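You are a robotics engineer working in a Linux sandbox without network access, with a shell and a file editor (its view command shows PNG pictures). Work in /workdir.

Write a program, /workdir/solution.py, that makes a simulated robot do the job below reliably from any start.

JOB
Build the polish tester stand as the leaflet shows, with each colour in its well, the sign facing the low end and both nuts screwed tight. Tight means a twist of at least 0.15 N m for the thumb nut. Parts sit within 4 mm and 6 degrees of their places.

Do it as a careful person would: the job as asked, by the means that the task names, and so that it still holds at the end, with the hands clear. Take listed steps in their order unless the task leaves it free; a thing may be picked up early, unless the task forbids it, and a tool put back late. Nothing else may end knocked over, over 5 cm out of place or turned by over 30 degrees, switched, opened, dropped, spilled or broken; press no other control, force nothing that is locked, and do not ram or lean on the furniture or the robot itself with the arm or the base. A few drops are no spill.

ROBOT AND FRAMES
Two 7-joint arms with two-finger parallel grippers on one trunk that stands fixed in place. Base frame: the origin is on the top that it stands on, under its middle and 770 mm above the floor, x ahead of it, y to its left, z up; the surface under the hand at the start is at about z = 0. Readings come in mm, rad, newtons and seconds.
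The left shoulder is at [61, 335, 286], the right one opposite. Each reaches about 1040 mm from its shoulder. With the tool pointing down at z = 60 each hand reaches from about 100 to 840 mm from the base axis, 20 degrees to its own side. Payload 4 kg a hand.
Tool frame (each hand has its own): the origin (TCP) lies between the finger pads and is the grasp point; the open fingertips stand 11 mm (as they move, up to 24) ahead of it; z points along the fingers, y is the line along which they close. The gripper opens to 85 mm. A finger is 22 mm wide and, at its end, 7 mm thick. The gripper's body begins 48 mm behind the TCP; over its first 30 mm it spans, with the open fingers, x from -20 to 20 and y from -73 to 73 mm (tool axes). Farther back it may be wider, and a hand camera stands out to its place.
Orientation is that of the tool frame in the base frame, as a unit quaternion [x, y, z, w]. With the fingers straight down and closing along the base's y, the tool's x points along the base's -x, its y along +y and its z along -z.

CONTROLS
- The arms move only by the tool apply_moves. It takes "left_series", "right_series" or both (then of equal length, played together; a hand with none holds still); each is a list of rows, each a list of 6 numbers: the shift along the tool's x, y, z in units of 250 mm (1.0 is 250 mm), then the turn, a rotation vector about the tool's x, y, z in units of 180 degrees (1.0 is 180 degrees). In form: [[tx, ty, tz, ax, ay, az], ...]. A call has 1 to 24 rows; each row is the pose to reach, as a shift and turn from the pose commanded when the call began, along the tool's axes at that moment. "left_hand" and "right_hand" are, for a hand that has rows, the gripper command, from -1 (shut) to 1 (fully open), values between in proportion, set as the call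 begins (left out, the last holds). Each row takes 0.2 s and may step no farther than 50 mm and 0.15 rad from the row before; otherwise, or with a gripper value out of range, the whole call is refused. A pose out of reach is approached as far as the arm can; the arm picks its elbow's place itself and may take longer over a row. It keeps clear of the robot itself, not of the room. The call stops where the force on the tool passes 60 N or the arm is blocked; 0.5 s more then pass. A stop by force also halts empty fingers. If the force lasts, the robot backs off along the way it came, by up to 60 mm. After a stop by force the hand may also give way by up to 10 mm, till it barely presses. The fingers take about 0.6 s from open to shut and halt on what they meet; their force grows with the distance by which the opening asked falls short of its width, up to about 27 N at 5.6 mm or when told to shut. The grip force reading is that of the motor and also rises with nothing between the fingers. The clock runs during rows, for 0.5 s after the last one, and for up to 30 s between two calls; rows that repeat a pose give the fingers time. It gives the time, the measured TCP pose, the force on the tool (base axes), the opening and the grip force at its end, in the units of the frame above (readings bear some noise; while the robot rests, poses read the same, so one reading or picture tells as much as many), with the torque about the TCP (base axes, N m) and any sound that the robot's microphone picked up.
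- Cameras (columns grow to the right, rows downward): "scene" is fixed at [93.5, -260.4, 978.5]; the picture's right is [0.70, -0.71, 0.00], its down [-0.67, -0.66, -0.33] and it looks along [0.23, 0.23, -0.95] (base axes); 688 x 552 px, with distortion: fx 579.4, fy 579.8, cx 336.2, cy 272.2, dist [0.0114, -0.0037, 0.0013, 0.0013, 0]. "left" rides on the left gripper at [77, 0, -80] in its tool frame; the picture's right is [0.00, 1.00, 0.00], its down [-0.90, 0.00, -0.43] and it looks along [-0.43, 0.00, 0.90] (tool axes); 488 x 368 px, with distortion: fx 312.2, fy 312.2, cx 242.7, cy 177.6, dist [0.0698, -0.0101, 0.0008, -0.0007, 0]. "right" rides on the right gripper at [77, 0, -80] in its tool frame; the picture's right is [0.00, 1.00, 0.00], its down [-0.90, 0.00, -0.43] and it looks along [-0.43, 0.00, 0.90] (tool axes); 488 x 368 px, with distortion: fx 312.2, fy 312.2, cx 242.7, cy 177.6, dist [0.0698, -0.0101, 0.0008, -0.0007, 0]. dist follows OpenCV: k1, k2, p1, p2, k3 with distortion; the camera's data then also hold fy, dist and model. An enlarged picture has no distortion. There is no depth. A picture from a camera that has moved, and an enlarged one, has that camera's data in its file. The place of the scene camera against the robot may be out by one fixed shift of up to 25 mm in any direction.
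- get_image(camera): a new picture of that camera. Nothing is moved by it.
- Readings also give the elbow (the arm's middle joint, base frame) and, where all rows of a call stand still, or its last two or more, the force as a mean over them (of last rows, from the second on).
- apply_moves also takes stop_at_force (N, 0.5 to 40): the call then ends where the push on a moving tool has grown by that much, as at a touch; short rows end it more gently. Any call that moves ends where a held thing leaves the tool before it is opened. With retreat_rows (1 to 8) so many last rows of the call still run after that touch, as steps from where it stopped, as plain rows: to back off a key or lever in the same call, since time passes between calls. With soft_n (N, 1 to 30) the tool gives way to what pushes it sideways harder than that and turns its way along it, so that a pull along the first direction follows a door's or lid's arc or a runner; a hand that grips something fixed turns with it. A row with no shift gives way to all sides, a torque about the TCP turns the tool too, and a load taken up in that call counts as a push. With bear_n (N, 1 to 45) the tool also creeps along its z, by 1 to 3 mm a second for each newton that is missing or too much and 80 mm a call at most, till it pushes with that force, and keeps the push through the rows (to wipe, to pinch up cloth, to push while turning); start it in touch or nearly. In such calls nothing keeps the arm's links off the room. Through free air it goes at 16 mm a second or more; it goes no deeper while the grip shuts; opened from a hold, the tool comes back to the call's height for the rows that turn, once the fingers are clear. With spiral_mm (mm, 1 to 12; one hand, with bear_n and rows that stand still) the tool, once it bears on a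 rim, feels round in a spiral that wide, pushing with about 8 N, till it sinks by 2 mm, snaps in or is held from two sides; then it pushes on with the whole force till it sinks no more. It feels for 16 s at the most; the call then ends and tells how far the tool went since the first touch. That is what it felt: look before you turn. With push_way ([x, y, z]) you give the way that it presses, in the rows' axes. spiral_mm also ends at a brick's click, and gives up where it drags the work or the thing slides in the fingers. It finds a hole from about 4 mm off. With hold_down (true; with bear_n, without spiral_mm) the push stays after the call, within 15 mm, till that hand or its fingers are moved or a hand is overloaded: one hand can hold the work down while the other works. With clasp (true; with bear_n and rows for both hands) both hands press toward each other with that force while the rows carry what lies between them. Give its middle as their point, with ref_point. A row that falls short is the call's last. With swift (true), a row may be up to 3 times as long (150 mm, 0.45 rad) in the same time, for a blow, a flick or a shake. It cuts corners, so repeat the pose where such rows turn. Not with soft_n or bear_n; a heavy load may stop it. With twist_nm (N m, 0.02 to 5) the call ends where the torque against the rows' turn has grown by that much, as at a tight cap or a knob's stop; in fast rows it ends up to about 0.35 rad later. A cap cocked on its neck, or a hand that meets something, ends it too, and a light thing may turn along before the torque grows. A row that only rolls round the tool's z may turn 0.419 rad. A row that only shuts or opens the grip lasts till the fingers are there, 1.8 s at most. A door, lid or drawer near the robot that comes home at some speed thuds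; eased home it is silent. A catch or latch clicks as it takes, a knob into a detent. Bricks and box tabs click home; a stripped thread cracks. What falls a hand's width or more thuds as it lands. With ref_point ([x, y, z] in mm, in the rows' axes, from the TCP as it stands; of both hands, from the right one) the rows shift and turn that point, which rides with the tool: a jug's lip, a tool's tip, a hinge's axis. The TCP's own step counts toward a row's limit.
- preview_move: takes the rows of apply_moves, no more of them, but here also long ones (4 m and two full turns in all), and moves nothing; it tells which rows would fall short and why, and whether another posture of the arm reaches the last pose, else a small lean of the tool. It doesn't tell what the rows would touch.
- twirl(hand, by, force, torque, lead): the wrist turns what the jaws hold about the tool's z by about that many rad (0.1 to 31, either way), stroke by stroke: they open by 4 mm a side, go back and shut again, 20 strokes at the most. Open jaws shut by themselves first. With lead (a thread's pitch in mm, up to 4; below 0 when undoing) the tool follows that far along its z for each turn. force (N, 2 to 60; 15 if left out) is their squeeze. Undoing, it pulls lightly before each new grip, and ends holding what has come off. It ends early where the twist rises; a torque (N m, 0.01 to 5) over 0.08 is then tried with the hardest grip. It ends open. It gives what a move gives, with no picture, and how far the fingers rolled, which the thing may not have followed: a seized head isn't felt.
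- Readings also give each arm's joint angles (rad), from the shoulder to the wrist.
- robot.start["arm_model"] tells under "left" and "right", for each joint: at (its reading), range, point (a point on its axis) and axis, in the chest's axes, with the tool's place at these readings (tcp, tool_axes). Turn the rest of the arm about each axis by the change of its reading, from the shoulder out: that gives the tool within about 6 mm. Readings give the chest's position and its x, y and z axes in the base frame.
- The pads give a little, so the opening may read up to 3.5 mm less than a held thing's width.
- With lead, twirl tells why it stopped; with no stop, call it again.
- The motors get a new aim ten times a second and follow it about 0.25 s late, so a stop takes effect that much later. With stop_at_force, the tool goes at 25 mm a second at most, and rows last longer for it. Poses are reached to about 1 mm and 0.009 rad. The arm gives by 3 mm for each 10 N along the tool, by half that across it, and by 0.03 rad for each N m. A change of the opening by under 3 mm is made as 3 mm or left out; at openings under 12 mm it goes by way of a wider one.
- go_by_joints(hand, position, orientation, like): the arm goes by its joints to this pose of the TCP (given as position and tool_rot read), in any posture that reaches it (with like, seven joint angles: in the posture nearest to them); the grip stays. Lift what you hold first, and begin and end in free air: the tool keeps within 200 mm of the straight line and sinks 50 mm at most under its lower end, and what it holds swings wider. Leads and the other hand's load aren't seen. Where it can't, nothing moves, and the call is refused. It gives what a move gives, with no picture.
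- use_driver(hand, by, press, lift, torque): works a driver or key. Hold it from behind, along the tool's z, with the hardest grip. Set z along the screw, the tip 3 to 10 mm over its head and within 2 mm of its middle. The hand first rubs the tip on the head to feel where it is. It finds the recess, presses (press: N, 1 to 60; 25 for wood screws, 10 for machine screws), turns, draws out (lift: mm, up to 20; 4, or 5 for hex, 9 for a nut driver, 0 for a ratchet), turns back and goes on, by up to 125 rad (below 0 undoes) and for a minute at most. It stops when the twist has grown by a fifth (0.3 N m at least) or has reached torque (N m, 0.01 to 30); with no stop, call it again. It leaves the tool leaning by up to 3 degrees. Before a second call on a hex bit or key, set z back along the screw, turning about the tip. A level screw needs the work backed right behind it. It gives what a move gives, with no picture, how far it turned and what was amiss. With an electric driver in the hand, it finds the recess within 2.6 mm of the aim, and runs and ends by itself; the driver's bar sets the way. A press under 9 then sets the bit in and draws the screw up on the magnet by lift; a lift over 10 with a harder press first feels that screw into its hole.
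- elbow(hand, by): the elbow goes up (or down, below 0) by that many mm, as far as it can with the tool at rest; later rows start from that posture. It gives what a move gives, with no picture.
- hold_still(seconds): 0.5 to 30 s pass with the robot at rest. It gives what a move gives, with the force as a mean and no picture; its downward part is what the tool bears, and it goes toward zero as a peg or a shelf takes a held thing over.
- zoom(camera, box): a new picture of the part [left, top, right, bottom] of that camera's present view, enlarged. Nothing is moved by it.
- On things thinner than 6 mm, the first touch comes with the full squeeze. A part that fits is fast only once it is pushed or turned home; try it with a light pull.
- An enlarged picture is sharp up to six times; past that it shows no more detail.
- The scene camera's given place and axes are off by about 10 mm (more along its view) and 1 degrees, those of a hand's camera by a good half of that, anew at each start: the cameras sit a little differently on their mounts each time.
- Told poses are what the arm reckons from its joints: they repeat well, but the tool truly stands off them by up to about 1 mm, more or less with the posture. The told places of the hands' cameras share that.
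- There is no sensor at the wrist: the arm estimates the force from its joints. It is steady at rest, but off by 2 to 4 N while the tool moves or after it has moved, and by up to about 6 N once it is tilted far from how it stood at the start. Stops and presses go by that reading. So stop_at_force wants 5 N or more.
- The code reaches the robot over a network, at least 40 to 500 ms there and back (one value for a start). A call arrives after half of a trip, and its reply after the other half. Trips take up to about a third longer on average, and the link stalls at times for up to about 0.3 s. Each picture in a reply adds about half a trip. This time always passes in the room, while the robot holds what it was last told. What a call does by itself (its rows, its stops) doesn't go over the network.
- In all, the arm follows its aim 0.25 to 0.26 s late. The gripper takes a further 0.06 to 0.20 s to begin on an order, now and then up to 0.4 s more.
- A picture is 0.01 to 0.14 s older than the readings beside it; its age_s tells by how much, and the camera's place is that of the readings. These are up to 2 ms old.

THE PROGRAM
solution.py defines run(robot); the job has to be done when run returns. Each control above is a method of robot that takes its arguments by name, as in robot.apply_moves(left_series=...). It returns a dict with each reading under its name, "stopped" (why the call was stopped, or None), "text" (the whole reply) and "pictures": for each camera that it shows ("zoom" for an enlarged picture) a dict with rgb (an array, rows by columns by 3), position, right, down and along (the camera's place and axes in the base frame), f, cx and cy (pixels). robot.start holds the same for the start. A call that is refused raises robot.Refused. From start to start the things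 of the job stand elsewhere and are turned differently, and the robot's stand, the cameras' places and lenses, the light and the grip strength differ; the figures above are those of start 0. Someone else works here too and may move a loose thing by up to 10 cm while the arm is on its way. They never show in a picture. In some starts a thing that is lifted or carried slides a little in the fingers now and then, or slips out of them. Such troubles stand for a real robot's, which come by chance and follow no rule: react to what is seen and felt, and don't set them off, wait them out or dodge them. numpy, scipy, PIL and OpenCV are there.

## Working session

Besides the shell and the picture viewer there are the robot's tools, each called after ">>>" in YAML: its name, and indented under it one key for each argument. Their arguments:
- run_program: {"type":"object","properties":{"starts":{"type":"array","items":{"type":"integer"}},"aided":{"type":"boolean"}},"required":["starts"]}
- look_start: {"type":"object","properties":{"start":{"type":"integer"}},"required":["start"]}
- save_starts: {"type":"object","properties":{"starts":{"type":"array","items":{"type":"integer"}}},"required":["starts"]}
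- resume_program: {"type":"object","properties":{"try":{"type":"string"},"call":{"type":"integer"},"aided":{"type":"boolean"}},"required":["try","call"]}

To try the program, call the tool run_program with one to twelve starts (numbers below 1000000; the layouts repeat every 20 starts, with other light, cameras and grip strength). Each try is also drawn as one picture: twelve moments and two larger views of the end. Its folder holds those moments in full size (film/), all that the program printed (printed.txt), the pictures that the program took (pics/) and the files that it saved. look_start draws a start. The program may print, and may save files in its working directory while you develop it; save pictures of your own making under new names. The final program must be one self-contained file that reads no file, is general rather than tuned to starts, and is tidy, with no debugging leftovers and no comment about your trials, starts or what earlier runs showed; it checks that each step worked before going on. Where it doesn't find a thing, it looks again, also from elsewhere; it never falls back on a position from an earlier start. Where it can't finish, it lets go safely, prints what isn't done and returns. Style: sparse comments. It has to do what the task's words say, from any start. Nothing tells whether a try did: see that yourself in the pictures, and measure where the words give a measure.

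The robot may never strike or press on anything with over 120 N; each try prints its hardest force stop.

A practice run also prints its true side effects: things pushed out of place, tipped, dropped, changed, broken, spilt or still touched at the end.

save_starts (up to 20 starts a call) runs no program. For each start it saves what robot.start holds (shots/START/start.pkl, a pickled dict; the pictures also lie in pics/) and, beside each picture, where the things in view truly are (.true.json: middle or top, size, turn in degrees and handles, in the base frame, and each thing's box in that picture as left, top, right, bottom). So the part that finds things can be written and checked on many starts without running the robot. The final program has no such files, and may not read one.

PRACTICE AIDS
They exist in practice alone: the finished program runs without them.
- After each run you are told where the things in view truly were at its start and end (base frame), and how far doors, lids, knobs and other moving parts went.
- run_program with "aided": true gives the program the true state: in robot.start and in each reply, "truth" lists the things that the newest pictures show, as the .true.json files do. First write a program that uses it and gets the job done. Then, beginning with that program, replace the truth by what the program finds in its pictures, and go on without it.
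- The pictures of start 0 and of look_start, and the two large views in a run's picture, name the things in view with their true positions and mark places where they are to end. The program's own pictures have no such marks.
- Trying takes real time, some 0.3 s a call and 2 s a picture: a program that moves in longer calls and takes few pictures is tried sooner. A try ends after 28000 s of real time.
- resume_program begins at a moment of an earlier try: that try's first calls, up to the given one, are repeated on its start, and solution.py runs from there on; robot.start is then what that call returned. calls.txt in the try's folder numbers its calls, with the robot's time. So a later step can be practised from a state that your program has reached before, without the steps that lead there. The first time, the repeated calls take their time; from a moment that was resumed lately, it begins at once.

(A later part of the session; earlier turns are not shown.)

```bash
cd /workdir && for s in 120 125 134 136 139; do echo "--- $s"; grep -E -B4 -A6 "SETBACK" runs/022_start$s/log.txt | grep -vE "line_up|stand 0|stroke|twirl|None \[\[" | cut -c1-190 | head -75; done
```

```text
--- 120
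[137 257s] grip 0 -> 44.0
[139 260s] apply_moves heard: thud / stopped in row 6 (right hand): the held thing left the tool; the commanded pose is now the measured one
[139 260s] forget tray
[140 262s] grip 58 -> 58.0
[140 262s] SETBACK <run_path>.Slip: it slipped out of the fingers
[141 266s] park right [ 334.5 -253.8  280.9] ()
[149 279s] locate tray (array([243.2, 317.2,  13.9]), '1.00')
[149 279s] rediscover tray (array([243.2, 317.2,  13.9]), '(243.2 317.2 6.4 | -0.2 -0.5 91.3)') 17 s
[149 279s] plan tray right w44 (0.0 0.0 26.5 | 0.0 180.0 0.0) tilts [1. 0.] True
[151 300s] plan tray right w44 (0.0 0.0 26.5 | 0.0 180.0 0.0) tilts [1. 0.] True
[152 304s] park left [447.9 400.7 488.8] [-0.3 -0.9  0. ]
--
[292 561s] grip 0 -> 17.2
[293 563s] apply_moves stopped in row 3 (left hand): the held thing left the tool; the commanded pose is now the measured one
[293 563s] forget blue tester
[294 564s] grip 32 -> 32.0
[294 564s] SETBACK <run_path>.Slip: it slipped out of the fingers
[303 579s] locate blue tester (array([523.4, 256. ,  13.7]), '0.04')
[303 579s] rediscover blue tester (array([523.4, 256. ,  13.6]), '(521.9 291.9 12.3 | 66.4 68.4 -68.0)') 17 s
[303 579s] plan blue tester left w18 (13.1 0.0 71.1 | -0.0 -135.0 -0.0) tilts [43. 45.] True
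[305 599s] plan blue tester left w18 (13.1 0.0 71.1 | -0.0 -135.0 -0.0) tilts [38. 45.] True
[307 604s] study 0.61 (-0.8 0.4 0.2 | 0.7 0.4 0.0) [521.8 255.9  12.1] 0.11
[309 608s] feel False to go 0.6 F [-0.2 -3.2  2.7]  q3 0.44
--
[559 1238s] plan nut left w25 (4.9 0.0 29.4 | -0.0 -165.0 -0.0) tilts [16. 15.] False
[561 1245s] go_by_joints 
[561 1245s] park right [ 455.  -373.1  502.5] ()
[563 1250s] study 0.76 (-5.4 -1.7 19.7 | -0.0 178.0 0.6) [ 219.7 -398.8   10. ] -1.00
[563 1250s] SETBACK <run_path>.Setback: it lies otherwise than it seemed
[564 1252s] plan nut left w25 (15.6 0.0 -4.6 | 68.9 -0.0 -166.3) tilts [44. 45.] False
[567 1266s] go_by_joints 
[567 1266s] park left [324.3 287.7 277.6] ()
[568 1271s] park right [  14.6 -173.3  483. ] ()
[570 1275s] plan nut left w25 (11.0 0.0 -8.1 | 0.0 -30.0 -0.0) tilts [29. 60.] False
[573 1285s] study 0.68 (-0.3 0.1 -0.4 | -0.5 1.8 -0.1) [ 219.8 -400.6    9.9] -1.00
--
[580 1306s] park right [ 454.6 -373.5  503.7] ()
[583 1313s] apply_moves stopped in row 9 (left hand): the held thing left the tool; the commanded pose is now the measured one
[583 1313s] forget nut
[584 1315s] grip 40 -> 40.0
[584 1315s] SETBACK <run_path>.Slip: it slipped out of the fingers
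[587 1324s] park left [196.7 250.9 291.5] ()
[594 1336s] go_by_joints 
[596 1340s] locate nut (array([ 478.7, -160.3,    9.3]), '1.00')
[596 1340s] rediscover nut (array([ 478.7, -160. ,    0.1]), '(478.0 -159.9 -9.7 | 0.8 3.8 -0.0)') 24 s
[596 1340s] ===== inspect
[601 1375s] park right [ 512.8 -185.1  291.6] ()
--
[607 1397s] elbow 
[608 1404s] go_by_joints 
[610 1408s] plan nut left w25 (0.0 0.0 36.0 | 180.0 -0.0 0.0) tilts [4. 0.] True
[612 1412s] study 0.82 (-1.4 -0.0 30.9 | 0.6 177.0 -1.5) [ 479.7 -159.6   11.5] -1.00
[612 1412s] SETBACK <run_path>.Setback: it lies otherwise than it seemed
[613 1415s] plan nut left w25 (15.6 0.0 -4.6 | 68.9 -0.0 -166.3) tilts [44. 45.] False
[615 1421s] plan nut right w25 (11.0 0.0 -8.1 | 0.0 -30.0 -0.0) tilts [31. 60.] False
[617 1430s] go_by_joints 
[617 1430s] park left [197.4 254.6 293.9] ()
[620 1439s] study 0.65 (0.9 0.4 -1.2 | -1.7 0.7 -0.8) [ 479.3 -158.3   10.5] -1.00
[622 1444s] feel False to go 0.4 F [-0.2  0.6 -0.8]  q3 0.42
--- 125
[189 362s] load 0.46 (3.8 -0.2 -0.5 | 0.6 -6.2 0.1)
[189 362s]    part vs seat (2.2 2.1 47.3 | 0.8 -6.2 0.0)
[190 365s] SETBACK <run_path>.Setback: it doesn't go in from this grip
[195 374s] load 0.61 (-0.8 -0.4 -0.9 | 0.6 -2.8 0.1)
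[196 377s] feel False to go 1.0 F [-0.1  0.7  0. ]  q3 0.07
[197 381s] feel True to go 7.7 F [ 0.1 -0.6  0.2]  q3 0.07
[198 382s] grip 32 -> 31.7
[200 383s] plan orange tester right w18 (0.0 0.0 69.5 | 0.0 180.0 0.0) tilts [3. 0.] True
[201 386s] park left [403.4 357.4 273.5] ()
--
[738 1620s] grip 0 -> 25.3
[742 1640s] SETBACK <run_path>.Setback: it doesn't get tight
[750 1652s] feel False to go 0.5 F [-1.3 -0.6  0.6]  q3 0.84
[751 1653s] grip 0 -> 25.3
--
[963 2283s] grip 0 -> 25.6
[967 2296s] SETBACK <run_path>.Setback: it doesn't get tight
[970 2302s] go_by_joints 
[977 2312s] feel False to go 0.6 F [-1.1 -0.2  0.9]  q3 -0.03
[978 2314s] grip 0 -> 25.6
--- 134
--- 136
[432 862s] plan nut left w25 (0.0 0.0 30.0 | 0.0 180.0 0.0) tilts [0. 0.] True
[434 868s] plan nut left w25 (0.0 0.0 30.0 | 0.0 180.0 0.0) tilts [1. 0.] True
[436 872s] study 0.01 (0.1 -0.5 0.3 | -0.0 -0.3 0.0) [ 289.9 -237.8   17.7] 1.00
[436 872s] forget nut
[436 872s] SETBACK <run_path>.Setback: it doesn't look as expected
[440 888s] go_by_joints 
[440 888s] park left [330.9 368.9 277.2] ()
[442 891s] locate nut (array([ 331.1, -189.4,   17.7]), '1.00')
[442 891s] plan nut left w25 (0.0 0.0 30.0 | 0.0 180.0 0.0) tilts [0. 0.] True
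[443 894s] park right [146.1 -99.2 277.7] ()
[445 899s] plan nut left w25 (0.0 0.0 30.0 | 0.0 180.0 0.0) tilts [1. 0.] True
--
[451 910s] grip 0 -> 25.7
[453 916s] apply_moves heard: thud / stopped in row 17 (left hand): the held thing left the tool; the commanded pose is now the measured one
[453 916s] forget nut
[454 917s] grip 40 -> 40.0
[454 917s] SETBACK <run_path>.Slip: it slipped out of the fingers
[456 925s] go_by_joints 
[456 925s] park left [210.5 326.7 292.6] ()
[461 934s] elbow 
[465 942s] locate nut (array([367.9, -98.6,  17.4]), '1.00')
[465 942s] rediscover nut (array([368.1, -98. ,  15.4]), '(366.2 -97.3 5.9 | 4.8 10.9 4.4)') 23 s
[465 942s] ===== inspect
--
[524 1088s] apply_moves heard: thud
[525 1089s] grip 0 -> 5.6
[526 1090s] grip 34 -> 34.9
[526 1090s] forget nut
[526 1090s] SETBACK <run_path>.Setback: the fingers didn't shut on it
[528 1098s] park right [ 581.1 -152.8  333.2] ()
[531 1105s] park right [ 181.6 -358.   394.6] ()
[536 1114s] elbow 
[538 1119s] locate nut None
[538 1119s] rediscover nut (array([551.3,  77.6,   7.3]), '(551.4 77.6 17.1 | -71.2 -165.3 0.5)') 24 s
[538 1119s] plan nut right w25 (11.0 0.0 -8.1 | 0.0 -30.0 -0.0) tilts [30. 60.] False
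--- 139
[143 309s] grip 0 -> 44.1
[144 310s] apply_moves stopped in row 3 (right hand): the held thing left the tool; the commanded pose is now the measured one
[144 310s] forget tray
[145 312s] grip 58 -> 58.5
[145 312s] SETBACK <run_path>.Slip: it slipped out of the fingers
[148 321s] park right [ 288.4 -384.2  266.9] ()
[156 334s] locate tray (array([146.8, 121. ,  15.1]), '1.00')
[156 334s] rediscover tray (array([146.8, 121. ,  15.1]), '(146.7 121.0 7.6 | 0.4 0.4 87.4)') 18 s
[156 334s] plan tray right w44 (0.0 0.0 23.5 | 0.0 180.0 0.0) tilts [0. 0.] True
[158 357s] plan tray right w44 (0.0 0.0 23.5 | 0.0 180.0 0.0) tilts [1. 0.] True
[161 368s] go_by_joints 
```

```bash
cd /workdir; ls; wc -l src/*.py; ls runs | tail -20
```

```text
build.py
dev.py
exp
hooks.py
mont.py
pics
replay.py
runs
shots
solution.py
src
start0
tmp
    90 src/a_geom.py
   214 src/b_shapes.py
   216 src/c_fit.py
   230 src/d_find.py
   360 src/e_scene.py
   244 src/f_arm.py
   144 src/g_plan.py
   611 src/h_job.py
  2109 total
017_start80
018_start66
019_start66
020_start103
020_start104
020_start105
020_start113
021_start100
021_start115
021_start117
021_start118
022_start120
022_start125
022_start128
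022_start129
022_start131
022_start134
022_start136
022_start139
023_start128
```

```bash
cd /workdir; cat build.py; cat src/h_job.py
```

```text
# build.py final | dev [key=value ...] [resume=runs/DIR:steps_done]
import sys,glob,pickle,base64,zlib,cv2
src=''.join(open(f).read() for f in sorted(glob.glob('/workdir/src/*.py')))
def items(f):
    f=open(f,'rb')
    while True:
        try:yield pickle.load(f)
        except EOFError:return
if sys.argv[1]=='dev':
    cfg=dict(a.split('=') for a in sys.argv[2:]);res=None
    if 'resume' in cfg:
        d,k=cfg.pop('resume').split(':');start=next(items(d+'/rec.pkl'))[0]
        for p in start['pictures'].values():p['rgb']=cv2.imdecode(p['rgb'],1).shape
        st=[s for s in items(d+'/states.pkl') if len(s['stand'])-1==int(k)][-1];start.pop('truth',0)
        res=base64.b64encode(zlib.compress(pickle.dumps((start,st)))).decode();print('resume at call',st['n'])
    src+='\nCONFIG=%r\nRESUME=%r\n'%({k:float(v) for k,v in cfg.items()},res)+open('/workdir/hooks.py').read()
open('/workdir/solution.py','w').write(src);compile(src,'s','exec')


# ---------------------------------------------------------------- getting about

GLANCES = np.array([rz(roll) @ DOWN @ ry(pitch) @ rx(lean) for roll in rad(np.arange(0, 360, 15))
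                    for pitch in rad(np.arange(-3, 4) * 12.7) for lean in rad(np.arange(-3, 4) * 12.7)])
SIDESTEPS = np.concatenate([np.zeros((1, 3))] + [r * ring(12) for r in range(8, 100, 8)])
ESCAPES = 40 * unit(np.array([UP, -UP] + [d + rise * UP for d in ring(8) for rise in (-1, 0, 1)]))
DETOURS = sorted({(*np.rint(r * d[:2]), z) for d in ring(8) for r in (0, 40, 90, 150, 230) for z in (0, 70, 160)}, key=np.linalg.norm)
POSTS = np.array([far * unit(d + rise * UP) for d in ring(24)[1:11] for far, rise in ((430, 0.62), (530, 0.62), (640, 0.62), (680, 1.0))])


class Unfinished(Exception):
    """The job can't go on."""


class Mover:
    def __init__(self, robot):
        self.robot, self.scene, self.setbacks = robot, Scene(), 0
        self.arms = [Arm(robot, hand) for hand in HANDS]
        self.arms[0].other, self.arms[1].other = self.arms[::-1]

    def whim(self, *size):
        """Random costs that grow with the setbacks in a row, so that a way that fails isn't chosen again and again."""
        return np.random.default_rng(self.setbacks).random(size) * 0.4 * np.clip(self.setbacks - 1, 0, 4)

    def nearer(self, p):
        """The arm on whose side a point lies."""
        return self.arms[int(p[1] + 300 * np.diff(self.whim(2))[0] < 0)]

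    def ceiling(self, arm):
        """The height above which a hand may travel."""
        return 32 + max([FLOOR_Z + STUD_Z] + [b.heights[1] for b in self.scene.known(self.scene.leaflet, arm.held)])

    def leeway(self, arm, poses):
        """How much more than it must a hand, with its load, keeps from the fixtures and the other shoulder at these poses."""
        fixtures = self.scene.fixtures() + [arm.other.housing]
        load = clearance(carry(np.array(poses) @ arm.grasp, arm.held.shape.skin), 12, fixtures) if arm.held else 60
        return min(room_for(arm, poses, 85.0, 0.0, fixtures), load) - 18

    def eased(self, arm, T, shifts):
        """Pose T with the first of these shifts that brings it within reach and into open air."""
        poses = np.repeat(T[None], len(shifts), 0)
        poses[:, :3, 3] += shifts
        slack = arm.solve(poses)[1]
        return next((P for P in poses[slack > min(0.02, slack.max() - 0.01)] if self.leeway(arm, [P]) > 0), T)

    def column(self, arm, T):
        """The way up from pose T to above everything, as straight as the arm's reach allows."""
        rise = self.ceiling(arm) - arm.lowest(T)
        path, steps = [T], int(np.ceil(max(rise - 8, 0) / 45))
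        for _ in range(steps):
            path.append(self.eased(arm, at(z=rise / steps) @ path[-1], SIDESTEPS))
        return path

    def aloft(self, arm, T):
        return self.column(arm, T)[-1]

    def route(self, arm, start, goal):
        """The paths up, across above everything, and down. The way across bends round fixtures and, if it can, the other arm."""
        up, down = self.column(arm, start), self.column(arm, goal)[::-1]
        direct = np.array(arm.sweep(up[-1], down[0]))
        direct[1:-1, 2, 3] += np.maximum(0, self.ceiling(arm) - arm.lowest(direct[1:-1]))
        bulge = np.minimum(1, 2 * np.sin(np.linspace(0, np.pi, len(direct))))
        margins = lambda P: np.array([self.leeway(arm, P), 400 * arm.solve(P)[1].min() - 8, arm.spacing(P) - 25])
        needed, least = np.minimum(0, margins(direct[[0, -1]]) - 3), np.inf
        for shift in DETOURS:
            path = direct.copy()
            path[:, :3, 3] += np.outer(bulge, shift)
            cost = np.maximum(0, needed - margins(path)) @ (10, 10, 1) + np.linalg.norm(shift) / 20
            if cost < least:
                least, across = cost, list(path[1:])
            if least <= np.linalg.norm(shift) / 20:
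                break
        return up, across, down

    def follow(self, arm, route, gap):
        up, across, down = route
        if arm.is_cramped:
            if len(up) > 1:
                arm.go(up)
            arm.straighten()
            up, across, down = self.route(arm, arm.T, down[-1])
        arm.watching = False
        arm.go(up, across, down, gap=gap, brisk=len(up) == len(down) == 1)

    def travel(self, arm, goal, gap=None):
        """Takes a hand to a pose. The other arm gets out of the way first."""
        route = self.route(arm, arm.T, goal)
        if arm.spacing(sum(route, []), self.column(arm.other, arm.other.T)) < 30 + 20 * min(self.setbacks, 3):
            self.park(arm.other, sum(route, []))
            route = self.route(arm, arm.T, goal)
        self.follow(arm, route, gap)

    def vantage(self, arm, target, distance, along=None, twist=None, aim=-0.2, tries=None):
        """A pose from which the camera has the target in view, looking along a direction if one is given, or None."""
        eye = arm.camera @ arm.mount
        poses, rays = GLANCES.copy(), GLANCES[:, :3, :3] @ eye[:3, :3] @ unit([0, aim, 1])
        poses[:, :3, 3] = target - distance * rays - poses[:, :3, :3] @ eye[:3, 3]
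        farther = np.maximum(0, self.ceiling(arm) - arm.lowest(poses)) / np.maximum(-rays[:, 2], 0.1)
        poses[:, :3, 3] -= farther[:, None] * rays
        joints, slack = arm.solve(poses)
        cost = farther / 400 + 0.3 * np.abs(joints[:, 6] - (arm.joints[6] if twist is None else twist)) + 0.03 / (np.abs(slack) + 0.01)
        cost += np.maximum(0, 330 - np.linalg.norm((poses[:, :3, 3] - arm.other.shoulder)[:, :2], axis=1)) / 120 + self.whim(len(poses))
        cost += 1.5 * np.arccos(np.clip(-poses[:, 2, 2], -1, 1)) if along is None else 4 * np.linalg.norm(rays - unit(along), axis=1)
        ranked = poses[[k for k in np.argsort(cost) if slack[k] > 0.04]]
        return next((T for T in ranked[:tries] if self.leeway(arm, [T]) > 0), None)

    def behold(self, arm, target, distance, points=None, **wishes):
        """Goes to where a target can be seen from and takes a picture."""
        T = self.vantage(arm, np.asarray(target, float), distance, **wishes)
        if T is None:
            raise Setback("there is nowhere to look at it from")
        self.travel(arm, T)
        return arm.look(points, 30.0)

    def merit_as_watcher(self, arm, T, path, axis):
        """How well an arm at pose T keeps clear of the other one's path, sees the end of it, and looks along a level axis."""
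        eye, spot = place(T @ arm.camera, (0, 0, 0)), place(path[-1], (0, 0, 30)) + 30 * ring(6)
        hidden = [b.shape.hides(carry(inv(b.T), spot), place(inv(b.T), eye), 10) for b in arm.links(T)[:2] + arm.other.links(path[-1])]
        facing = 0.75 if axis is None else min(0.75, abs(unit((self.scene.centre - eye)[:2]) @ axis[:2]))
        return min(arm.spacing([T], path), 50) / 30 + facing - np.any(hidden, 0).mean()

    def park(self, arm, path, axis=None, insist=True):
        """Takes an arm to a post at its own side, with its camera on the stand. The other arm goes first if it bars the way."""
        posts = []
        for offset, whim in zip(POSTS * (1, arm.side, 1), self.whim(len(POSTS))):
            T = self.vantage(arm, self.scene.centre, np.linalg.norm(offset), -offset, twist=0, aim=0.35, tries=20)
            if T is not None:
                effort = np.linalg.norm(offset) + 0.3 * abs(offset[0]) + 0.2 * apart(arm.T, T)[0] + max(0, 200 - T[0, 3])
                posts.append((self.merit_as_watcher(arm, T, [arm.other.T, *path], axis) - effort / 2000 - whim / 2, T))
        if not posts:
            raise Setback(f"there is nowhere for the {arm.hand} arm to wait")
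        post = max(posts, key=lambda post: post[0])[1]
        route = self.route(arm, arm.T, post)
        if insist and arm.spacing(route[0] + route[1]) < min(12, arm.spacing([arm.T]) - 3):
            self.park(arm.other, sum(route, []), insist=False)
            route = self.route(arm, arm.T, post)
        self.follow(arm, route, None if arm.held or len(route[0]) > 1 else 85)
        arm.straighten()
        arm.watching, arm.axis = not arm.held, axis

    def post_watcher(self, arm, path, axis):
        """Has the other arm watch the stand, along a level axis if one is given, while this one follows a path to its work."""
        other = arm.other
        tried = axis is None or (other.axis is not None and abs(other.axis @ axis) > 0.95)
        if not other.watching or self.merit_as_watcher(other, other.T, path, None if tried else axis) < 2.1:
            self.park(other, path, axis)

    def sidestep(self, arm):
        """Takes a hand a step away from the rest of the robot, as far as the things round it allow."""
        things = self.scene.obstacles(arm.held)
        room = lambda T: min(room_for(arm, [T], arm.gap, arm.gap, things), 5 + 100 * min(0, arm.solve(T)[1]),
                             clearance(carry(T @ arm.grasp, arm.held.shape.skin), 5, things) if arm.held else 5)
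        for rank in range(4):
            steps, least = [at(*shift) @ arm.T for shift in ESCAPES], room(arm.T) - 0.5
            steps = [T for T in steps if all(room(between(arm.T, T, s)) > least for s in (0.25, 0.5, 0.75, 1))]
            steps.sort(key=lambda T: -min(arm.spacing([T]), self.leeway(arm, [T]) + 10))
            if rank >= len(steps) or not arm.play([steps[rank]] * 2):
                return

    def withdraw(self):
        """Backs the hands off from whatever they are close to."""
        for arm in self.arms:
            if arm.lowest(arm.T) < self.ceiling(arm) - 20:
                with suppress(Setback):
                    arm.go(at(z=25) @ arm.T if arm.held else arm.T @ at(z=-25))
        if any(arm.balked for arm in self.arms):
            for arm in self.arms:
                with suppress(Setback, self.robot.Refused):
                    self.sidestep(arm)
                arm.balked = False


# ---------------------------------------------------------------- looking for things

class Looker(Mover):
    def survey(self):
        scene = self.scene
        wide = [self.behold(arm, (310, 265 * arm.side - 35, 0), 540, along=-UP, twist=0, aim=0) for arm in self.arms[::-1]]
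        for _ in range(3):
            scene.base.T = search(wide, [Body(BASE, UPRIGHT, "brown")], headings_for(BASE, UPRIGHT), (100, -300), (520, 300), count=1)[0][1]
            x, y, _ = scene.base.middle
            close = []
            for arm in self.arms:
                wide.append(self.behold(arm, (330, y + 260 * arm.side - 30, 0), 540, along=-UP, twist=arm.side * QUARTER, aim=0))
                for twist in arm.side * np.array([QUARTER, 0, -QUARTER]):
                    close.append(self.behold(arm, (x, y, FLOOR_Z), 335, scene.base.points, along=-UP, twist=twist, aim=-0.05))
            wide.append(self.behold(arm, (x + 170, y - 40, 0), 520, along=(0.25, 0.1, -1), twist=0, aim=0))
            if self.calibrate(wide, close):
                break
        else:
            raise Unfinished("the base or its gold strip wasn't found")
        scene.find_all(wide)
        for y in (-330, 330, 0):
            if any(b.T is None for b in [scene.leaflet, *scene.boards, *scene.parts]):
                arm = self.nearer(np.array([400, y, 0]))
                wide.append(self.behold(arm, (340, y, 0), 560, along=-UP, twist=-arm.side * QUARTER, aim=0))
                scene.find_all(wide)
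        scene.map_table(wide)

    def calibrate(self, wide, close):
        """Finds how the cameras sit on the hands, and which way the base faces. Tells if that worked."""
        base, pairs = self.scene.base, []
        for view in close:
            seen = sight_base(view, base.T)
            pairs += [(view, base, *pair[2:]) for pair in pair_edges([view], [seen], [], 0.5)] if seen else []
        if any(sum(pair[0].arm is arm for pair in pairs) < 2 for arm in self.arms):
            return False
        groups = [[v for v in wide + close if v.arm is arm] for arm in self.arms]
        mounts = [Freedom(views, [v.told for v in views], (4, 4, 10), 0.4) for views in groups]
        freedoms = [*mounts, Freedom([base], base.T, (20, 20, 0.3), (0.05, 0.05, 5)), *(Freedom([v], v.told, 0.4, 0.08) for v in wide + close)]
        for trust in (100, 10, 1):
            adjust(pairs, freedoms, trust=trust)
        fit(wide + close, [base], freedoms, reaches=(3, 2, 1, 0.6))
        for arm, mount in zip(self.arms, mounts):
            arm.mount = pose(mount.moved[:3], turn(mount.moved[3:])) @ arm.mount
        for view in wide + close:
            view.T = view.told @ view.arm.mount
        front, back = (np.mean([gold_strip(v, base.T @ rz(a)) for v in close]) for a in (0, np.pi))
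        base.T = base.T @ rz(np.pi * (back > front))
        return agreement(close, base, within=1.0)[0] > 0.45 and abs(front - back) > 0.04

    def circle(self, target, distance):
        """Pictures of a place from above and from three sides."""
        arm = self.nearer(target)
        rays = [-UP] + [0.7 * d - UP for d in ring(3) * (-1, arm.side, 1)]
        return [self.behold(arm, target, distance, along=ray, aim=-0.1) for ray in rays]

    def seek(self, part, fallen=False):
        """Looks for a part round where it was last, lying in any way, then all over the table."""
        scene, (x, y, _) = self.scene, self.scene.base.middle
        if part.last is not None:
            target = np.r_[np.clip(part.last[:2], (130, -540), (560, 540)), 30]
            if not fallen and self.setbacks < 2:
                scene.locate(part, [self.behold(self.nearer(target), target, 420, aim=-0.1)], target[:2] - 150, target[:2] + 150)
            if part.T is None:
                scene.rediscover(part, self.circle(target, 400), target)
        for target in (x, y, 0), (310, y - 290, 0), (310, y + 270, 0), (200, 0, 0), (500, y - 250, 0), (500, y + 250, 0):
            if part.T is None:
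                arm = self.nearer(np.array(target))
                scene.locate(part, [self.behold(arm, target, 500, along=(0, s / 5, -1), twist=s * QUARTER, aim=-0.1) for s in (arm.side, -arm.side)])
< truncated lines 260-311 >
...part meets what takes it.
ENTRY = {SIDE: 14.0, BRACE: 36.0, TRAY: 14.0, BOTTLE: 12.0, SIGN: 19.0, NUT: 11.0}
# How a side enters its slot, one end first: shift across and along, height of that end over the rim, slant in degrees.
LEAD_IN = [(0, 2.5, 3, 2), (0, 2.5, -0.5, 2), (0, 2.5, -2.5, 2)] + [(x, 2.5, -2.5, 2) for x in (2, 4, 2, 0, -2, -4, -2, 0, 1.5, 0)]
LEAD_IN += [(0, 0, -2.5, 2), (0, -1.5, -2.5, 2), (0, -1.5, -4.5, 2), (0, -1.5, -7, 2), (0, -1, -7, 1), (0, 0, -7, 0)]
STROKE, RUN_DOWN = rad(110), 24     # the roll of one stroke, and more strokes than a nut needs to come down


def shortfall(part, seat):
    """How far the higher end of a part is above its seat."""
    return (part.points - carry(seat, part.shape.edges[:, 0]))[:, 2].max()


def watch_axis(part, tool):
    """The direction from which a long part's slide between the fingers shows."""
    return None if part.shape in ROUND else unit(tool[:3, 1] * (1, 1, 0))


class Job(Looker):
    fallen = hemmed = None

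    # ---- taking and leaving

    def choose(self, part, final):
        """The next pick and place for a part: on its way to its seat, or else just out of the way."""
        scene, shape = self.scene, part.shape
        allowed = (lambda G: G[:, 2, 2] < -0.999) if shape is NUT and final else None
        way = lambda goals, spots: plan(self.arms, shape, part.T, goals, spots, scene.obstacles(part), self.whim, allowed)
        if final:
            leg = way([scene.seat(part)], []) or way([scene.seat(part)], scene.spots_for(part))
        else:
            leg = way(scene.spots_for(part), [])
        if leg is None:
            self.hemmed = part
            raise Setback("there is no way to take it")
        leg.final &= final
        return leg

    def take(self, part, final=True):
        scene, shape = self.scene, part.shape
        if shape is SIGN and final:
            self.read_sign(part)
        leg = self.choose(part, final)
        arm, before = leg.arm, part.T
        far = self.behold(arm, part.middle, 330, twist=arm.solve(leg.start @ leg.G)[0][6])
        scene.update(far)
        if part.T is None or scene.settle(part, [far], scene.known(part, scene.leaflet)) < 0.2:
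            part.T = before
            part.forget()
            raise Setback("it isn't where it was")
        if np.linalg.norm(part.middle - place(before, shape.middle)) > 25:
            raise Setback("it has been moved")
        leg = self.choose(part, final)
        arm, gap = leg.arm, opening(leg.width)
        if leg.final:
            self.post_watcher(arm, sum(self.route(arm, leg.start @ leg.G, leg.end @ leg.G), []), watch_axis(part, leg.end @ leg.G))
        self.travel(arm, leg.start @ leg.G @ at(z=-BACK), gap)
        if scene.study(part, [far, arm.look(part.points)]) < 0.35:
            part.forget()
            raise Setback("it doesn't look as expected")
        if scene.is_home(part):
            return
        T = nearest_twin(shape, part.T, leg.start)
        tool = T @ leg.G
        if apart(T, leg.start)[1] > 0.25 or room_for(arm, stations(tool), gap, leg.width, scene.obstacles(part)) < 0:
            raise Setback("it lies otherwise than it seemed")
        arm.go(tool @ at(z=-BACK * 0.75))
        if arm.feel(tool, 9.0) and apart(arm.T, tool)[0] > 3:
            raise Setback("the fingers met something")
        arm.grip(0)
        if abs(arm.gap - leg.width) > 4:
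            arm.grip(gap)
            part.forget()
            raise Setback("the fingers didn't shut on it")
        arm.held, arm.grasp, arm.leg, part.strokes = part, inv(leg.G), leg, 0
        arm.go(at(z=30) @ arm.T)

    def fit_load(self, arm, views):
        """Finds how the held part sits between the fingers, where it may have slid. Returns how well its edges agree."""
        share = self.scene.refit(arm.held, views, arm.T @ at(z=6), -UP)
        arm.grasp = inv(arm.T) @ arm.held.T
        return share

    def can_leave(self, arm, T):
        """Whether the arm can set its load down at pose T and get away."""
        tool = T @ inv(arm.grasp)
        poses, width = stations(tool), arm.leg.width
        return arm.solve(poses[:3])[1].min() > -0.03 and room_for(arm, poses, opening(width), width, self.scene.obstacles(arm.held)) > -0.5

    def release(self, arm):
        arm.held = None
        arm.grip(opening(arm.leg.width))
        arm.go(arm.T @ at(z=-BACK))

    def put_down(self, arm):
        """Leaves the held part on a free spot."""
        scene, part = self.scene, arm.held
        spots = [] if arm.leg.final or arm.leg.end is None else [arm.leg.end]
        spots += [twin for T in scene.spots_for(part) for twin in twins(part.shape, T)]
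        T = next((T for T in spots if self.can_leave(arm, T)), None)
        if T is None:
            raise Unfinished(f"there is nowhere to put the {part.name} down")
        arm.leg.abandon()
        self.travel(arm, self.aloft(arm, T @ inv(arm.grasp)))
        scene.update(arm.look(), part)
        if not self.can_leave(arm, T) or min(b.gap_to(carry(T, part.shape.skin)) for b in scene.known(part)) < 5:
            raise Setback("the spot isn't free")
        self.travel(arm, at(z=45) @ T @ inv(arm.grasp))
        self.fit_load(arm, [arm.look(part.points)])
        if not arm.feel(at(z=15) @ T @ inv(arm.grasp), 7.0):
            arm.feel(at(z=-8) @ T @ inv(arm.grasp), 6.0, 1.5)
        if part.T[2, 3] - T[2, 3] > 17 + 7 * min(self.setbacks, 3):
            raise Setback("it met something on its way down")
        self.release(arm)
        part.T = T
        if scene.settle(part, [arm.look(part.points, 25.0)], scene.known(part, scene.leaflet)) < 0.3:
            part.forget()

    # ---- fitting parts

    def aim(self, arm):
        """Measures the held part against the stand. Tells if the pictures leave no doubt."""
        part = arm.held
        views = self.both_views(arm, np.r_[part.points, carry(self.scene.seat(part), part.shape.edges[:, 0])])
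        share = self.fit_load(arm, views)
        if share < 0.3:
            if arm.leg.doubted:
                arm.leg.abandon()
            arm.leg.doubted = True
            raise Setback("it doesn't look as expected between the fingers")
        return share > 0.5

    def lower(self, arm, seat, entry, depth):
        """Brings the held part down to within some depth of its seat, working it in wherever it meets a rim."""
        part, tool, (across, along) = arm.held, seat @ inv(arm.grasp), self.scene.base.T[:3, :2].T
        if part.shape is SIDE:
            path = [seat @ at(x, y - 67, entry + z) @ rx(rad(a)) @ at(y=67) @ inv(arm.grasp) for x, y, z, a in LEAD_IN]
            if arm.feel(path[0], 10.0):
                return
            arm.play(path[1:], stop_at_force=12)
        elif arm.feel(at(z=entry + 4) @ tool, 10.0):
            return
        for _ in range(5):
            arm.feel(at(z=-3) @ tool, 7.0, 2.0)
            short, sweeps = shortfall(part, seat), [3 * along, 3.5 * across]
            if part.shape is BRACE:
                sweeps = [2.5 * along, 4 * along] if short > 18 else [4 * across, 6 * across]
            if short < depth or part.shape is SIDE or not arm.wiggle(sweeps):
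                break
            tool = at(*((arm.T @ arm.grasp)[:2, 3] - seat[:2, 3])) @ seat @ inv(arm.grasp)

    def insert(self, arm):
        scene, part, leg = self.scene, arm.held, arm.leg
        entry = ENTRY[part.shape] + 20 * (part.shape is TRAY and part.slot[1, 3] < 0)
        depth = 7.5 if part.shape is NUT else 3.0
        seat = lambda: nearest_twin(part.shape, scene.seat(part), leg.end)
        above = lambda z: at(z=z) @ seat() @ inv(arm.grasp)
        self.travel(arm, self.aloft(arm, above(entry)))
        view = arm.look()
        in_place = scene.follow_stand(view)
        scene.update(view, part)
        if not in_place and not (arm.other.watching and scene.line_up(arm.other.look(scene.base.points, 35.0))):
            self.find_stand(arm.other)
        self.post_watcher(arm, self.column(arm, above(0))[::-1], watch_axis(part, above(0)))
        self.travel(arm, above(entry + 36))
        sure = self.aim(arm) and np.dot(apart(arm.T, above(entry + 36)), (1, 150)) < 5
        for attempt in range(5):
            if not self.can_leave(arm, seat()):
                break
            if attempt or not sure:
                clear = entry + 9 - part.heights[0] + seat()[2, 3]
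                if clear > 2:
                    arm.go(at(z=clear) @ arm.T)
                arm.feel(above(entry + 9), 10.0)
                self.aim(arm)
            self.lower(arm, seat(), entry, depth)
            if shortfall(part, seat()) < depth + 3:
                self.aim(arm)
                if shortfall(part, seat()) < depth:
                    return
        arm.go(at(z=entry + 9) @ arm.T)
        leg.abandon()
        raise Setback("it doesn't go in from this grip")

    def screw(self, nut):
        """Turns a nut that sits on its stud, in strokes that keep clear of the sign, till it is tight. Returns the arm that did it."""
        scene, width = self.scene, HOLDS[NUT][0][2]
        gap, hold = width + 9, at(z=8 + fingertip(width)) @ DOWN
        arc = lambda G: np.array([scene.seat(nut) @ G @ rz(a) for a in np.linspace(-STROKE / 2, STROKE / 2, 6)])
        ease = lambda arm, G: (min(arm.solve(arc(G))[1].min(), 0.25) - 0.1 * arm.watching
                               + min(room_for(arm, arc(G), gap, width, scene.obstacles(nut)), 2) / 10)
        arm, G = max(((arm, hold @ rz(a)) for arm in self.arms for a in (0, np.pi)), key=lambda way: ease(*way))
        self.post_watcher(arm, self.column(arm, arc(G)[0])[::-1], None)
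        for _ in range(6):
            self.travel(arm, arc(G)[0] @ at(z=-BACK), gap)
            views = self.both_views(arm, np.r_[nut.points, nut.points - 40 * UP])
            if not nut.strokes and scene.refit(nut, views, nut.T, UP) < 0.3:
                nut.forget()
            if not scene.is_home(nut):
                raise Setback("it isn't on its stud")
            if self.turn_nut(arm, nut, arc(G), width, gap):
                arm.go(arm.T @ at(z=-BACK))
                nut.T = scene.seat(nut)
                return arm
        raise Setback("it doesn't get tight")

    def turn_nut(self, arm, nut, arc, width, gap):
        """Gives a nut some strokes. It is tight if it bears a set torque, or if it is down and halts stroke after stroke."""
        arm.go(arc[0] @ at(z=-20))
        if arm.feel(arc[0], 9.0):
            raise Setback("the fingers met something")
        halts = 0
        for _ in range(7):
            arm.grip(0)
            if abs(arm.gap - width) > 4:
                arm.grip(gap)
                nut.forget()
                raise Setback("the fingers didn't shut on it")
            nut.strokes += 1
            if arm.play(list(arc[1:]), twist_nm=0.28):
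                halts += nut.strokes > RUN_DOWN
                arm.roll(arc[1], gap)
                if arm.tighten(0.2 if halts else 0.3) or halts > 3:
                    return True
            arm.roll(arc[0], gap)
        return False

    def confirm(self, part, arm):
        """Checks in close pictures that a part sits in its place, and counts it to the stand."""
        scene = self.scene
        if arm is None:
            arm = self.nearer(part.middle)
            self.behold(arm, part.middle, 300)
            self.post_watcher(arm, [arm.T], watch_axis(part, part.T @ rz(QUARTER * (part.shape is SIDE))))
        if not scene.verify(part, self.both_views(arm, part.points)):
            raise Setback("it doesn't sit in its place")
        self.setbacks = 0

    def advance(self, part):
        """Takes the next step toward having a part fitted."""
        scene = self.scene
        arm = next((arm for arm in self.arms if arm.held), None)
        if arm and arm.held is part and arm.leg.final:
            self.insert(arm)
            self.release(arm)
        elif arm:
            return self.put_down(arm)
        elif self.fallen:
            fallen, self.fallen = self.fallen, None
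            near = np.linalg.norm((fallen.last - scene.base.middle)[:2]) < 230
            with suppress(Setback):
                self.seek(fallen, True)
            return self.inspect() if near else None
        elif self.hemmed:
            hemmed, self.hemmed = self.hemmed, None
            neighbour = scene.neighbour(hemmed) if self.setbacks % 2 == 0 else None
            return self.take(neighbour, final=False) if neighbour else hemmed.forget()
        elif part.T is None:
            return self.seek(part)
        elif scene.is_home(part):
            self.find_stand(self.nearer(scene.base.middle))
            part.T = scene.seat(part)
        else:
            stray = next((p for p in scene.parts if p is not part and scene.is_in_the_way(p)), None)
            return self.take(stray or part, final=stray is None)
        self.confirm(part, self.screw(part) if part.shape is NUT else arm)

    def build(self):
        tries = Counter()
        while not self.attempt("survey", tries, self.survey):
            pass
        for _ in range(3):
            while todo := self.scene.todo():
                self.attempt(todo[0], tries, self.advance, todo[0])
            while not self.attempt("inspection", tries, self.inspect):
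                pass
            if not self.scene.todo():
                return
        raise Unfinished("the stand doesn't pass its inspection")

    def attempt(self, what, tries, step, *arguments):
        """Runs a step and tells if it went through."""
        name = getattr(what, "name", what)
        tries[what] += 1
        if tries[what] > (30 if isinstance(what, Body) else 4):
            raise Unfinished(f"too many attempts for the {name}")
        try:
            step(*arguments)
            return True
        except (Setback, self.robot.Refused) as why:
            print(f"{name}: {why}")
            self.fallen, self.setbacks = getattr(why, "part", self.fallen), self.setbacks + 1
            self.withdraw()
            return False

    def finish(self):
        """Lets go of whatever is still held and takes the hands clear."""
        for arm in self.arms:
            for _ in range(3):
                with suppress(Setback, Unfinished, self.robot.Refused):
                    if arm.held:
                        self.put_down(arm)
            with suppress(Setback, self.robot.Refused):
                if arm.held:
                    arm.feel(at(z=-arm.held.heights[0]) @ arm.T, 6.0, 20.0)
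                    self.release(arm)
        for arm in self.arms:
            with suppress(Setback, self.robot.Refused):
                arm.go(self.column(arm, arm.T), gap=None if arm.held else opening(min(arm.gap, 71)))


def run(robot):
    job = Job(robot)
    try:
        job.build()
    except Unfinished as why:
        print(f"Stopped: {why}. Not fitted: {', '.join(part.name for part in job.scene.todo()) or 'nothing that was seen'}.")
    job.finish()
```

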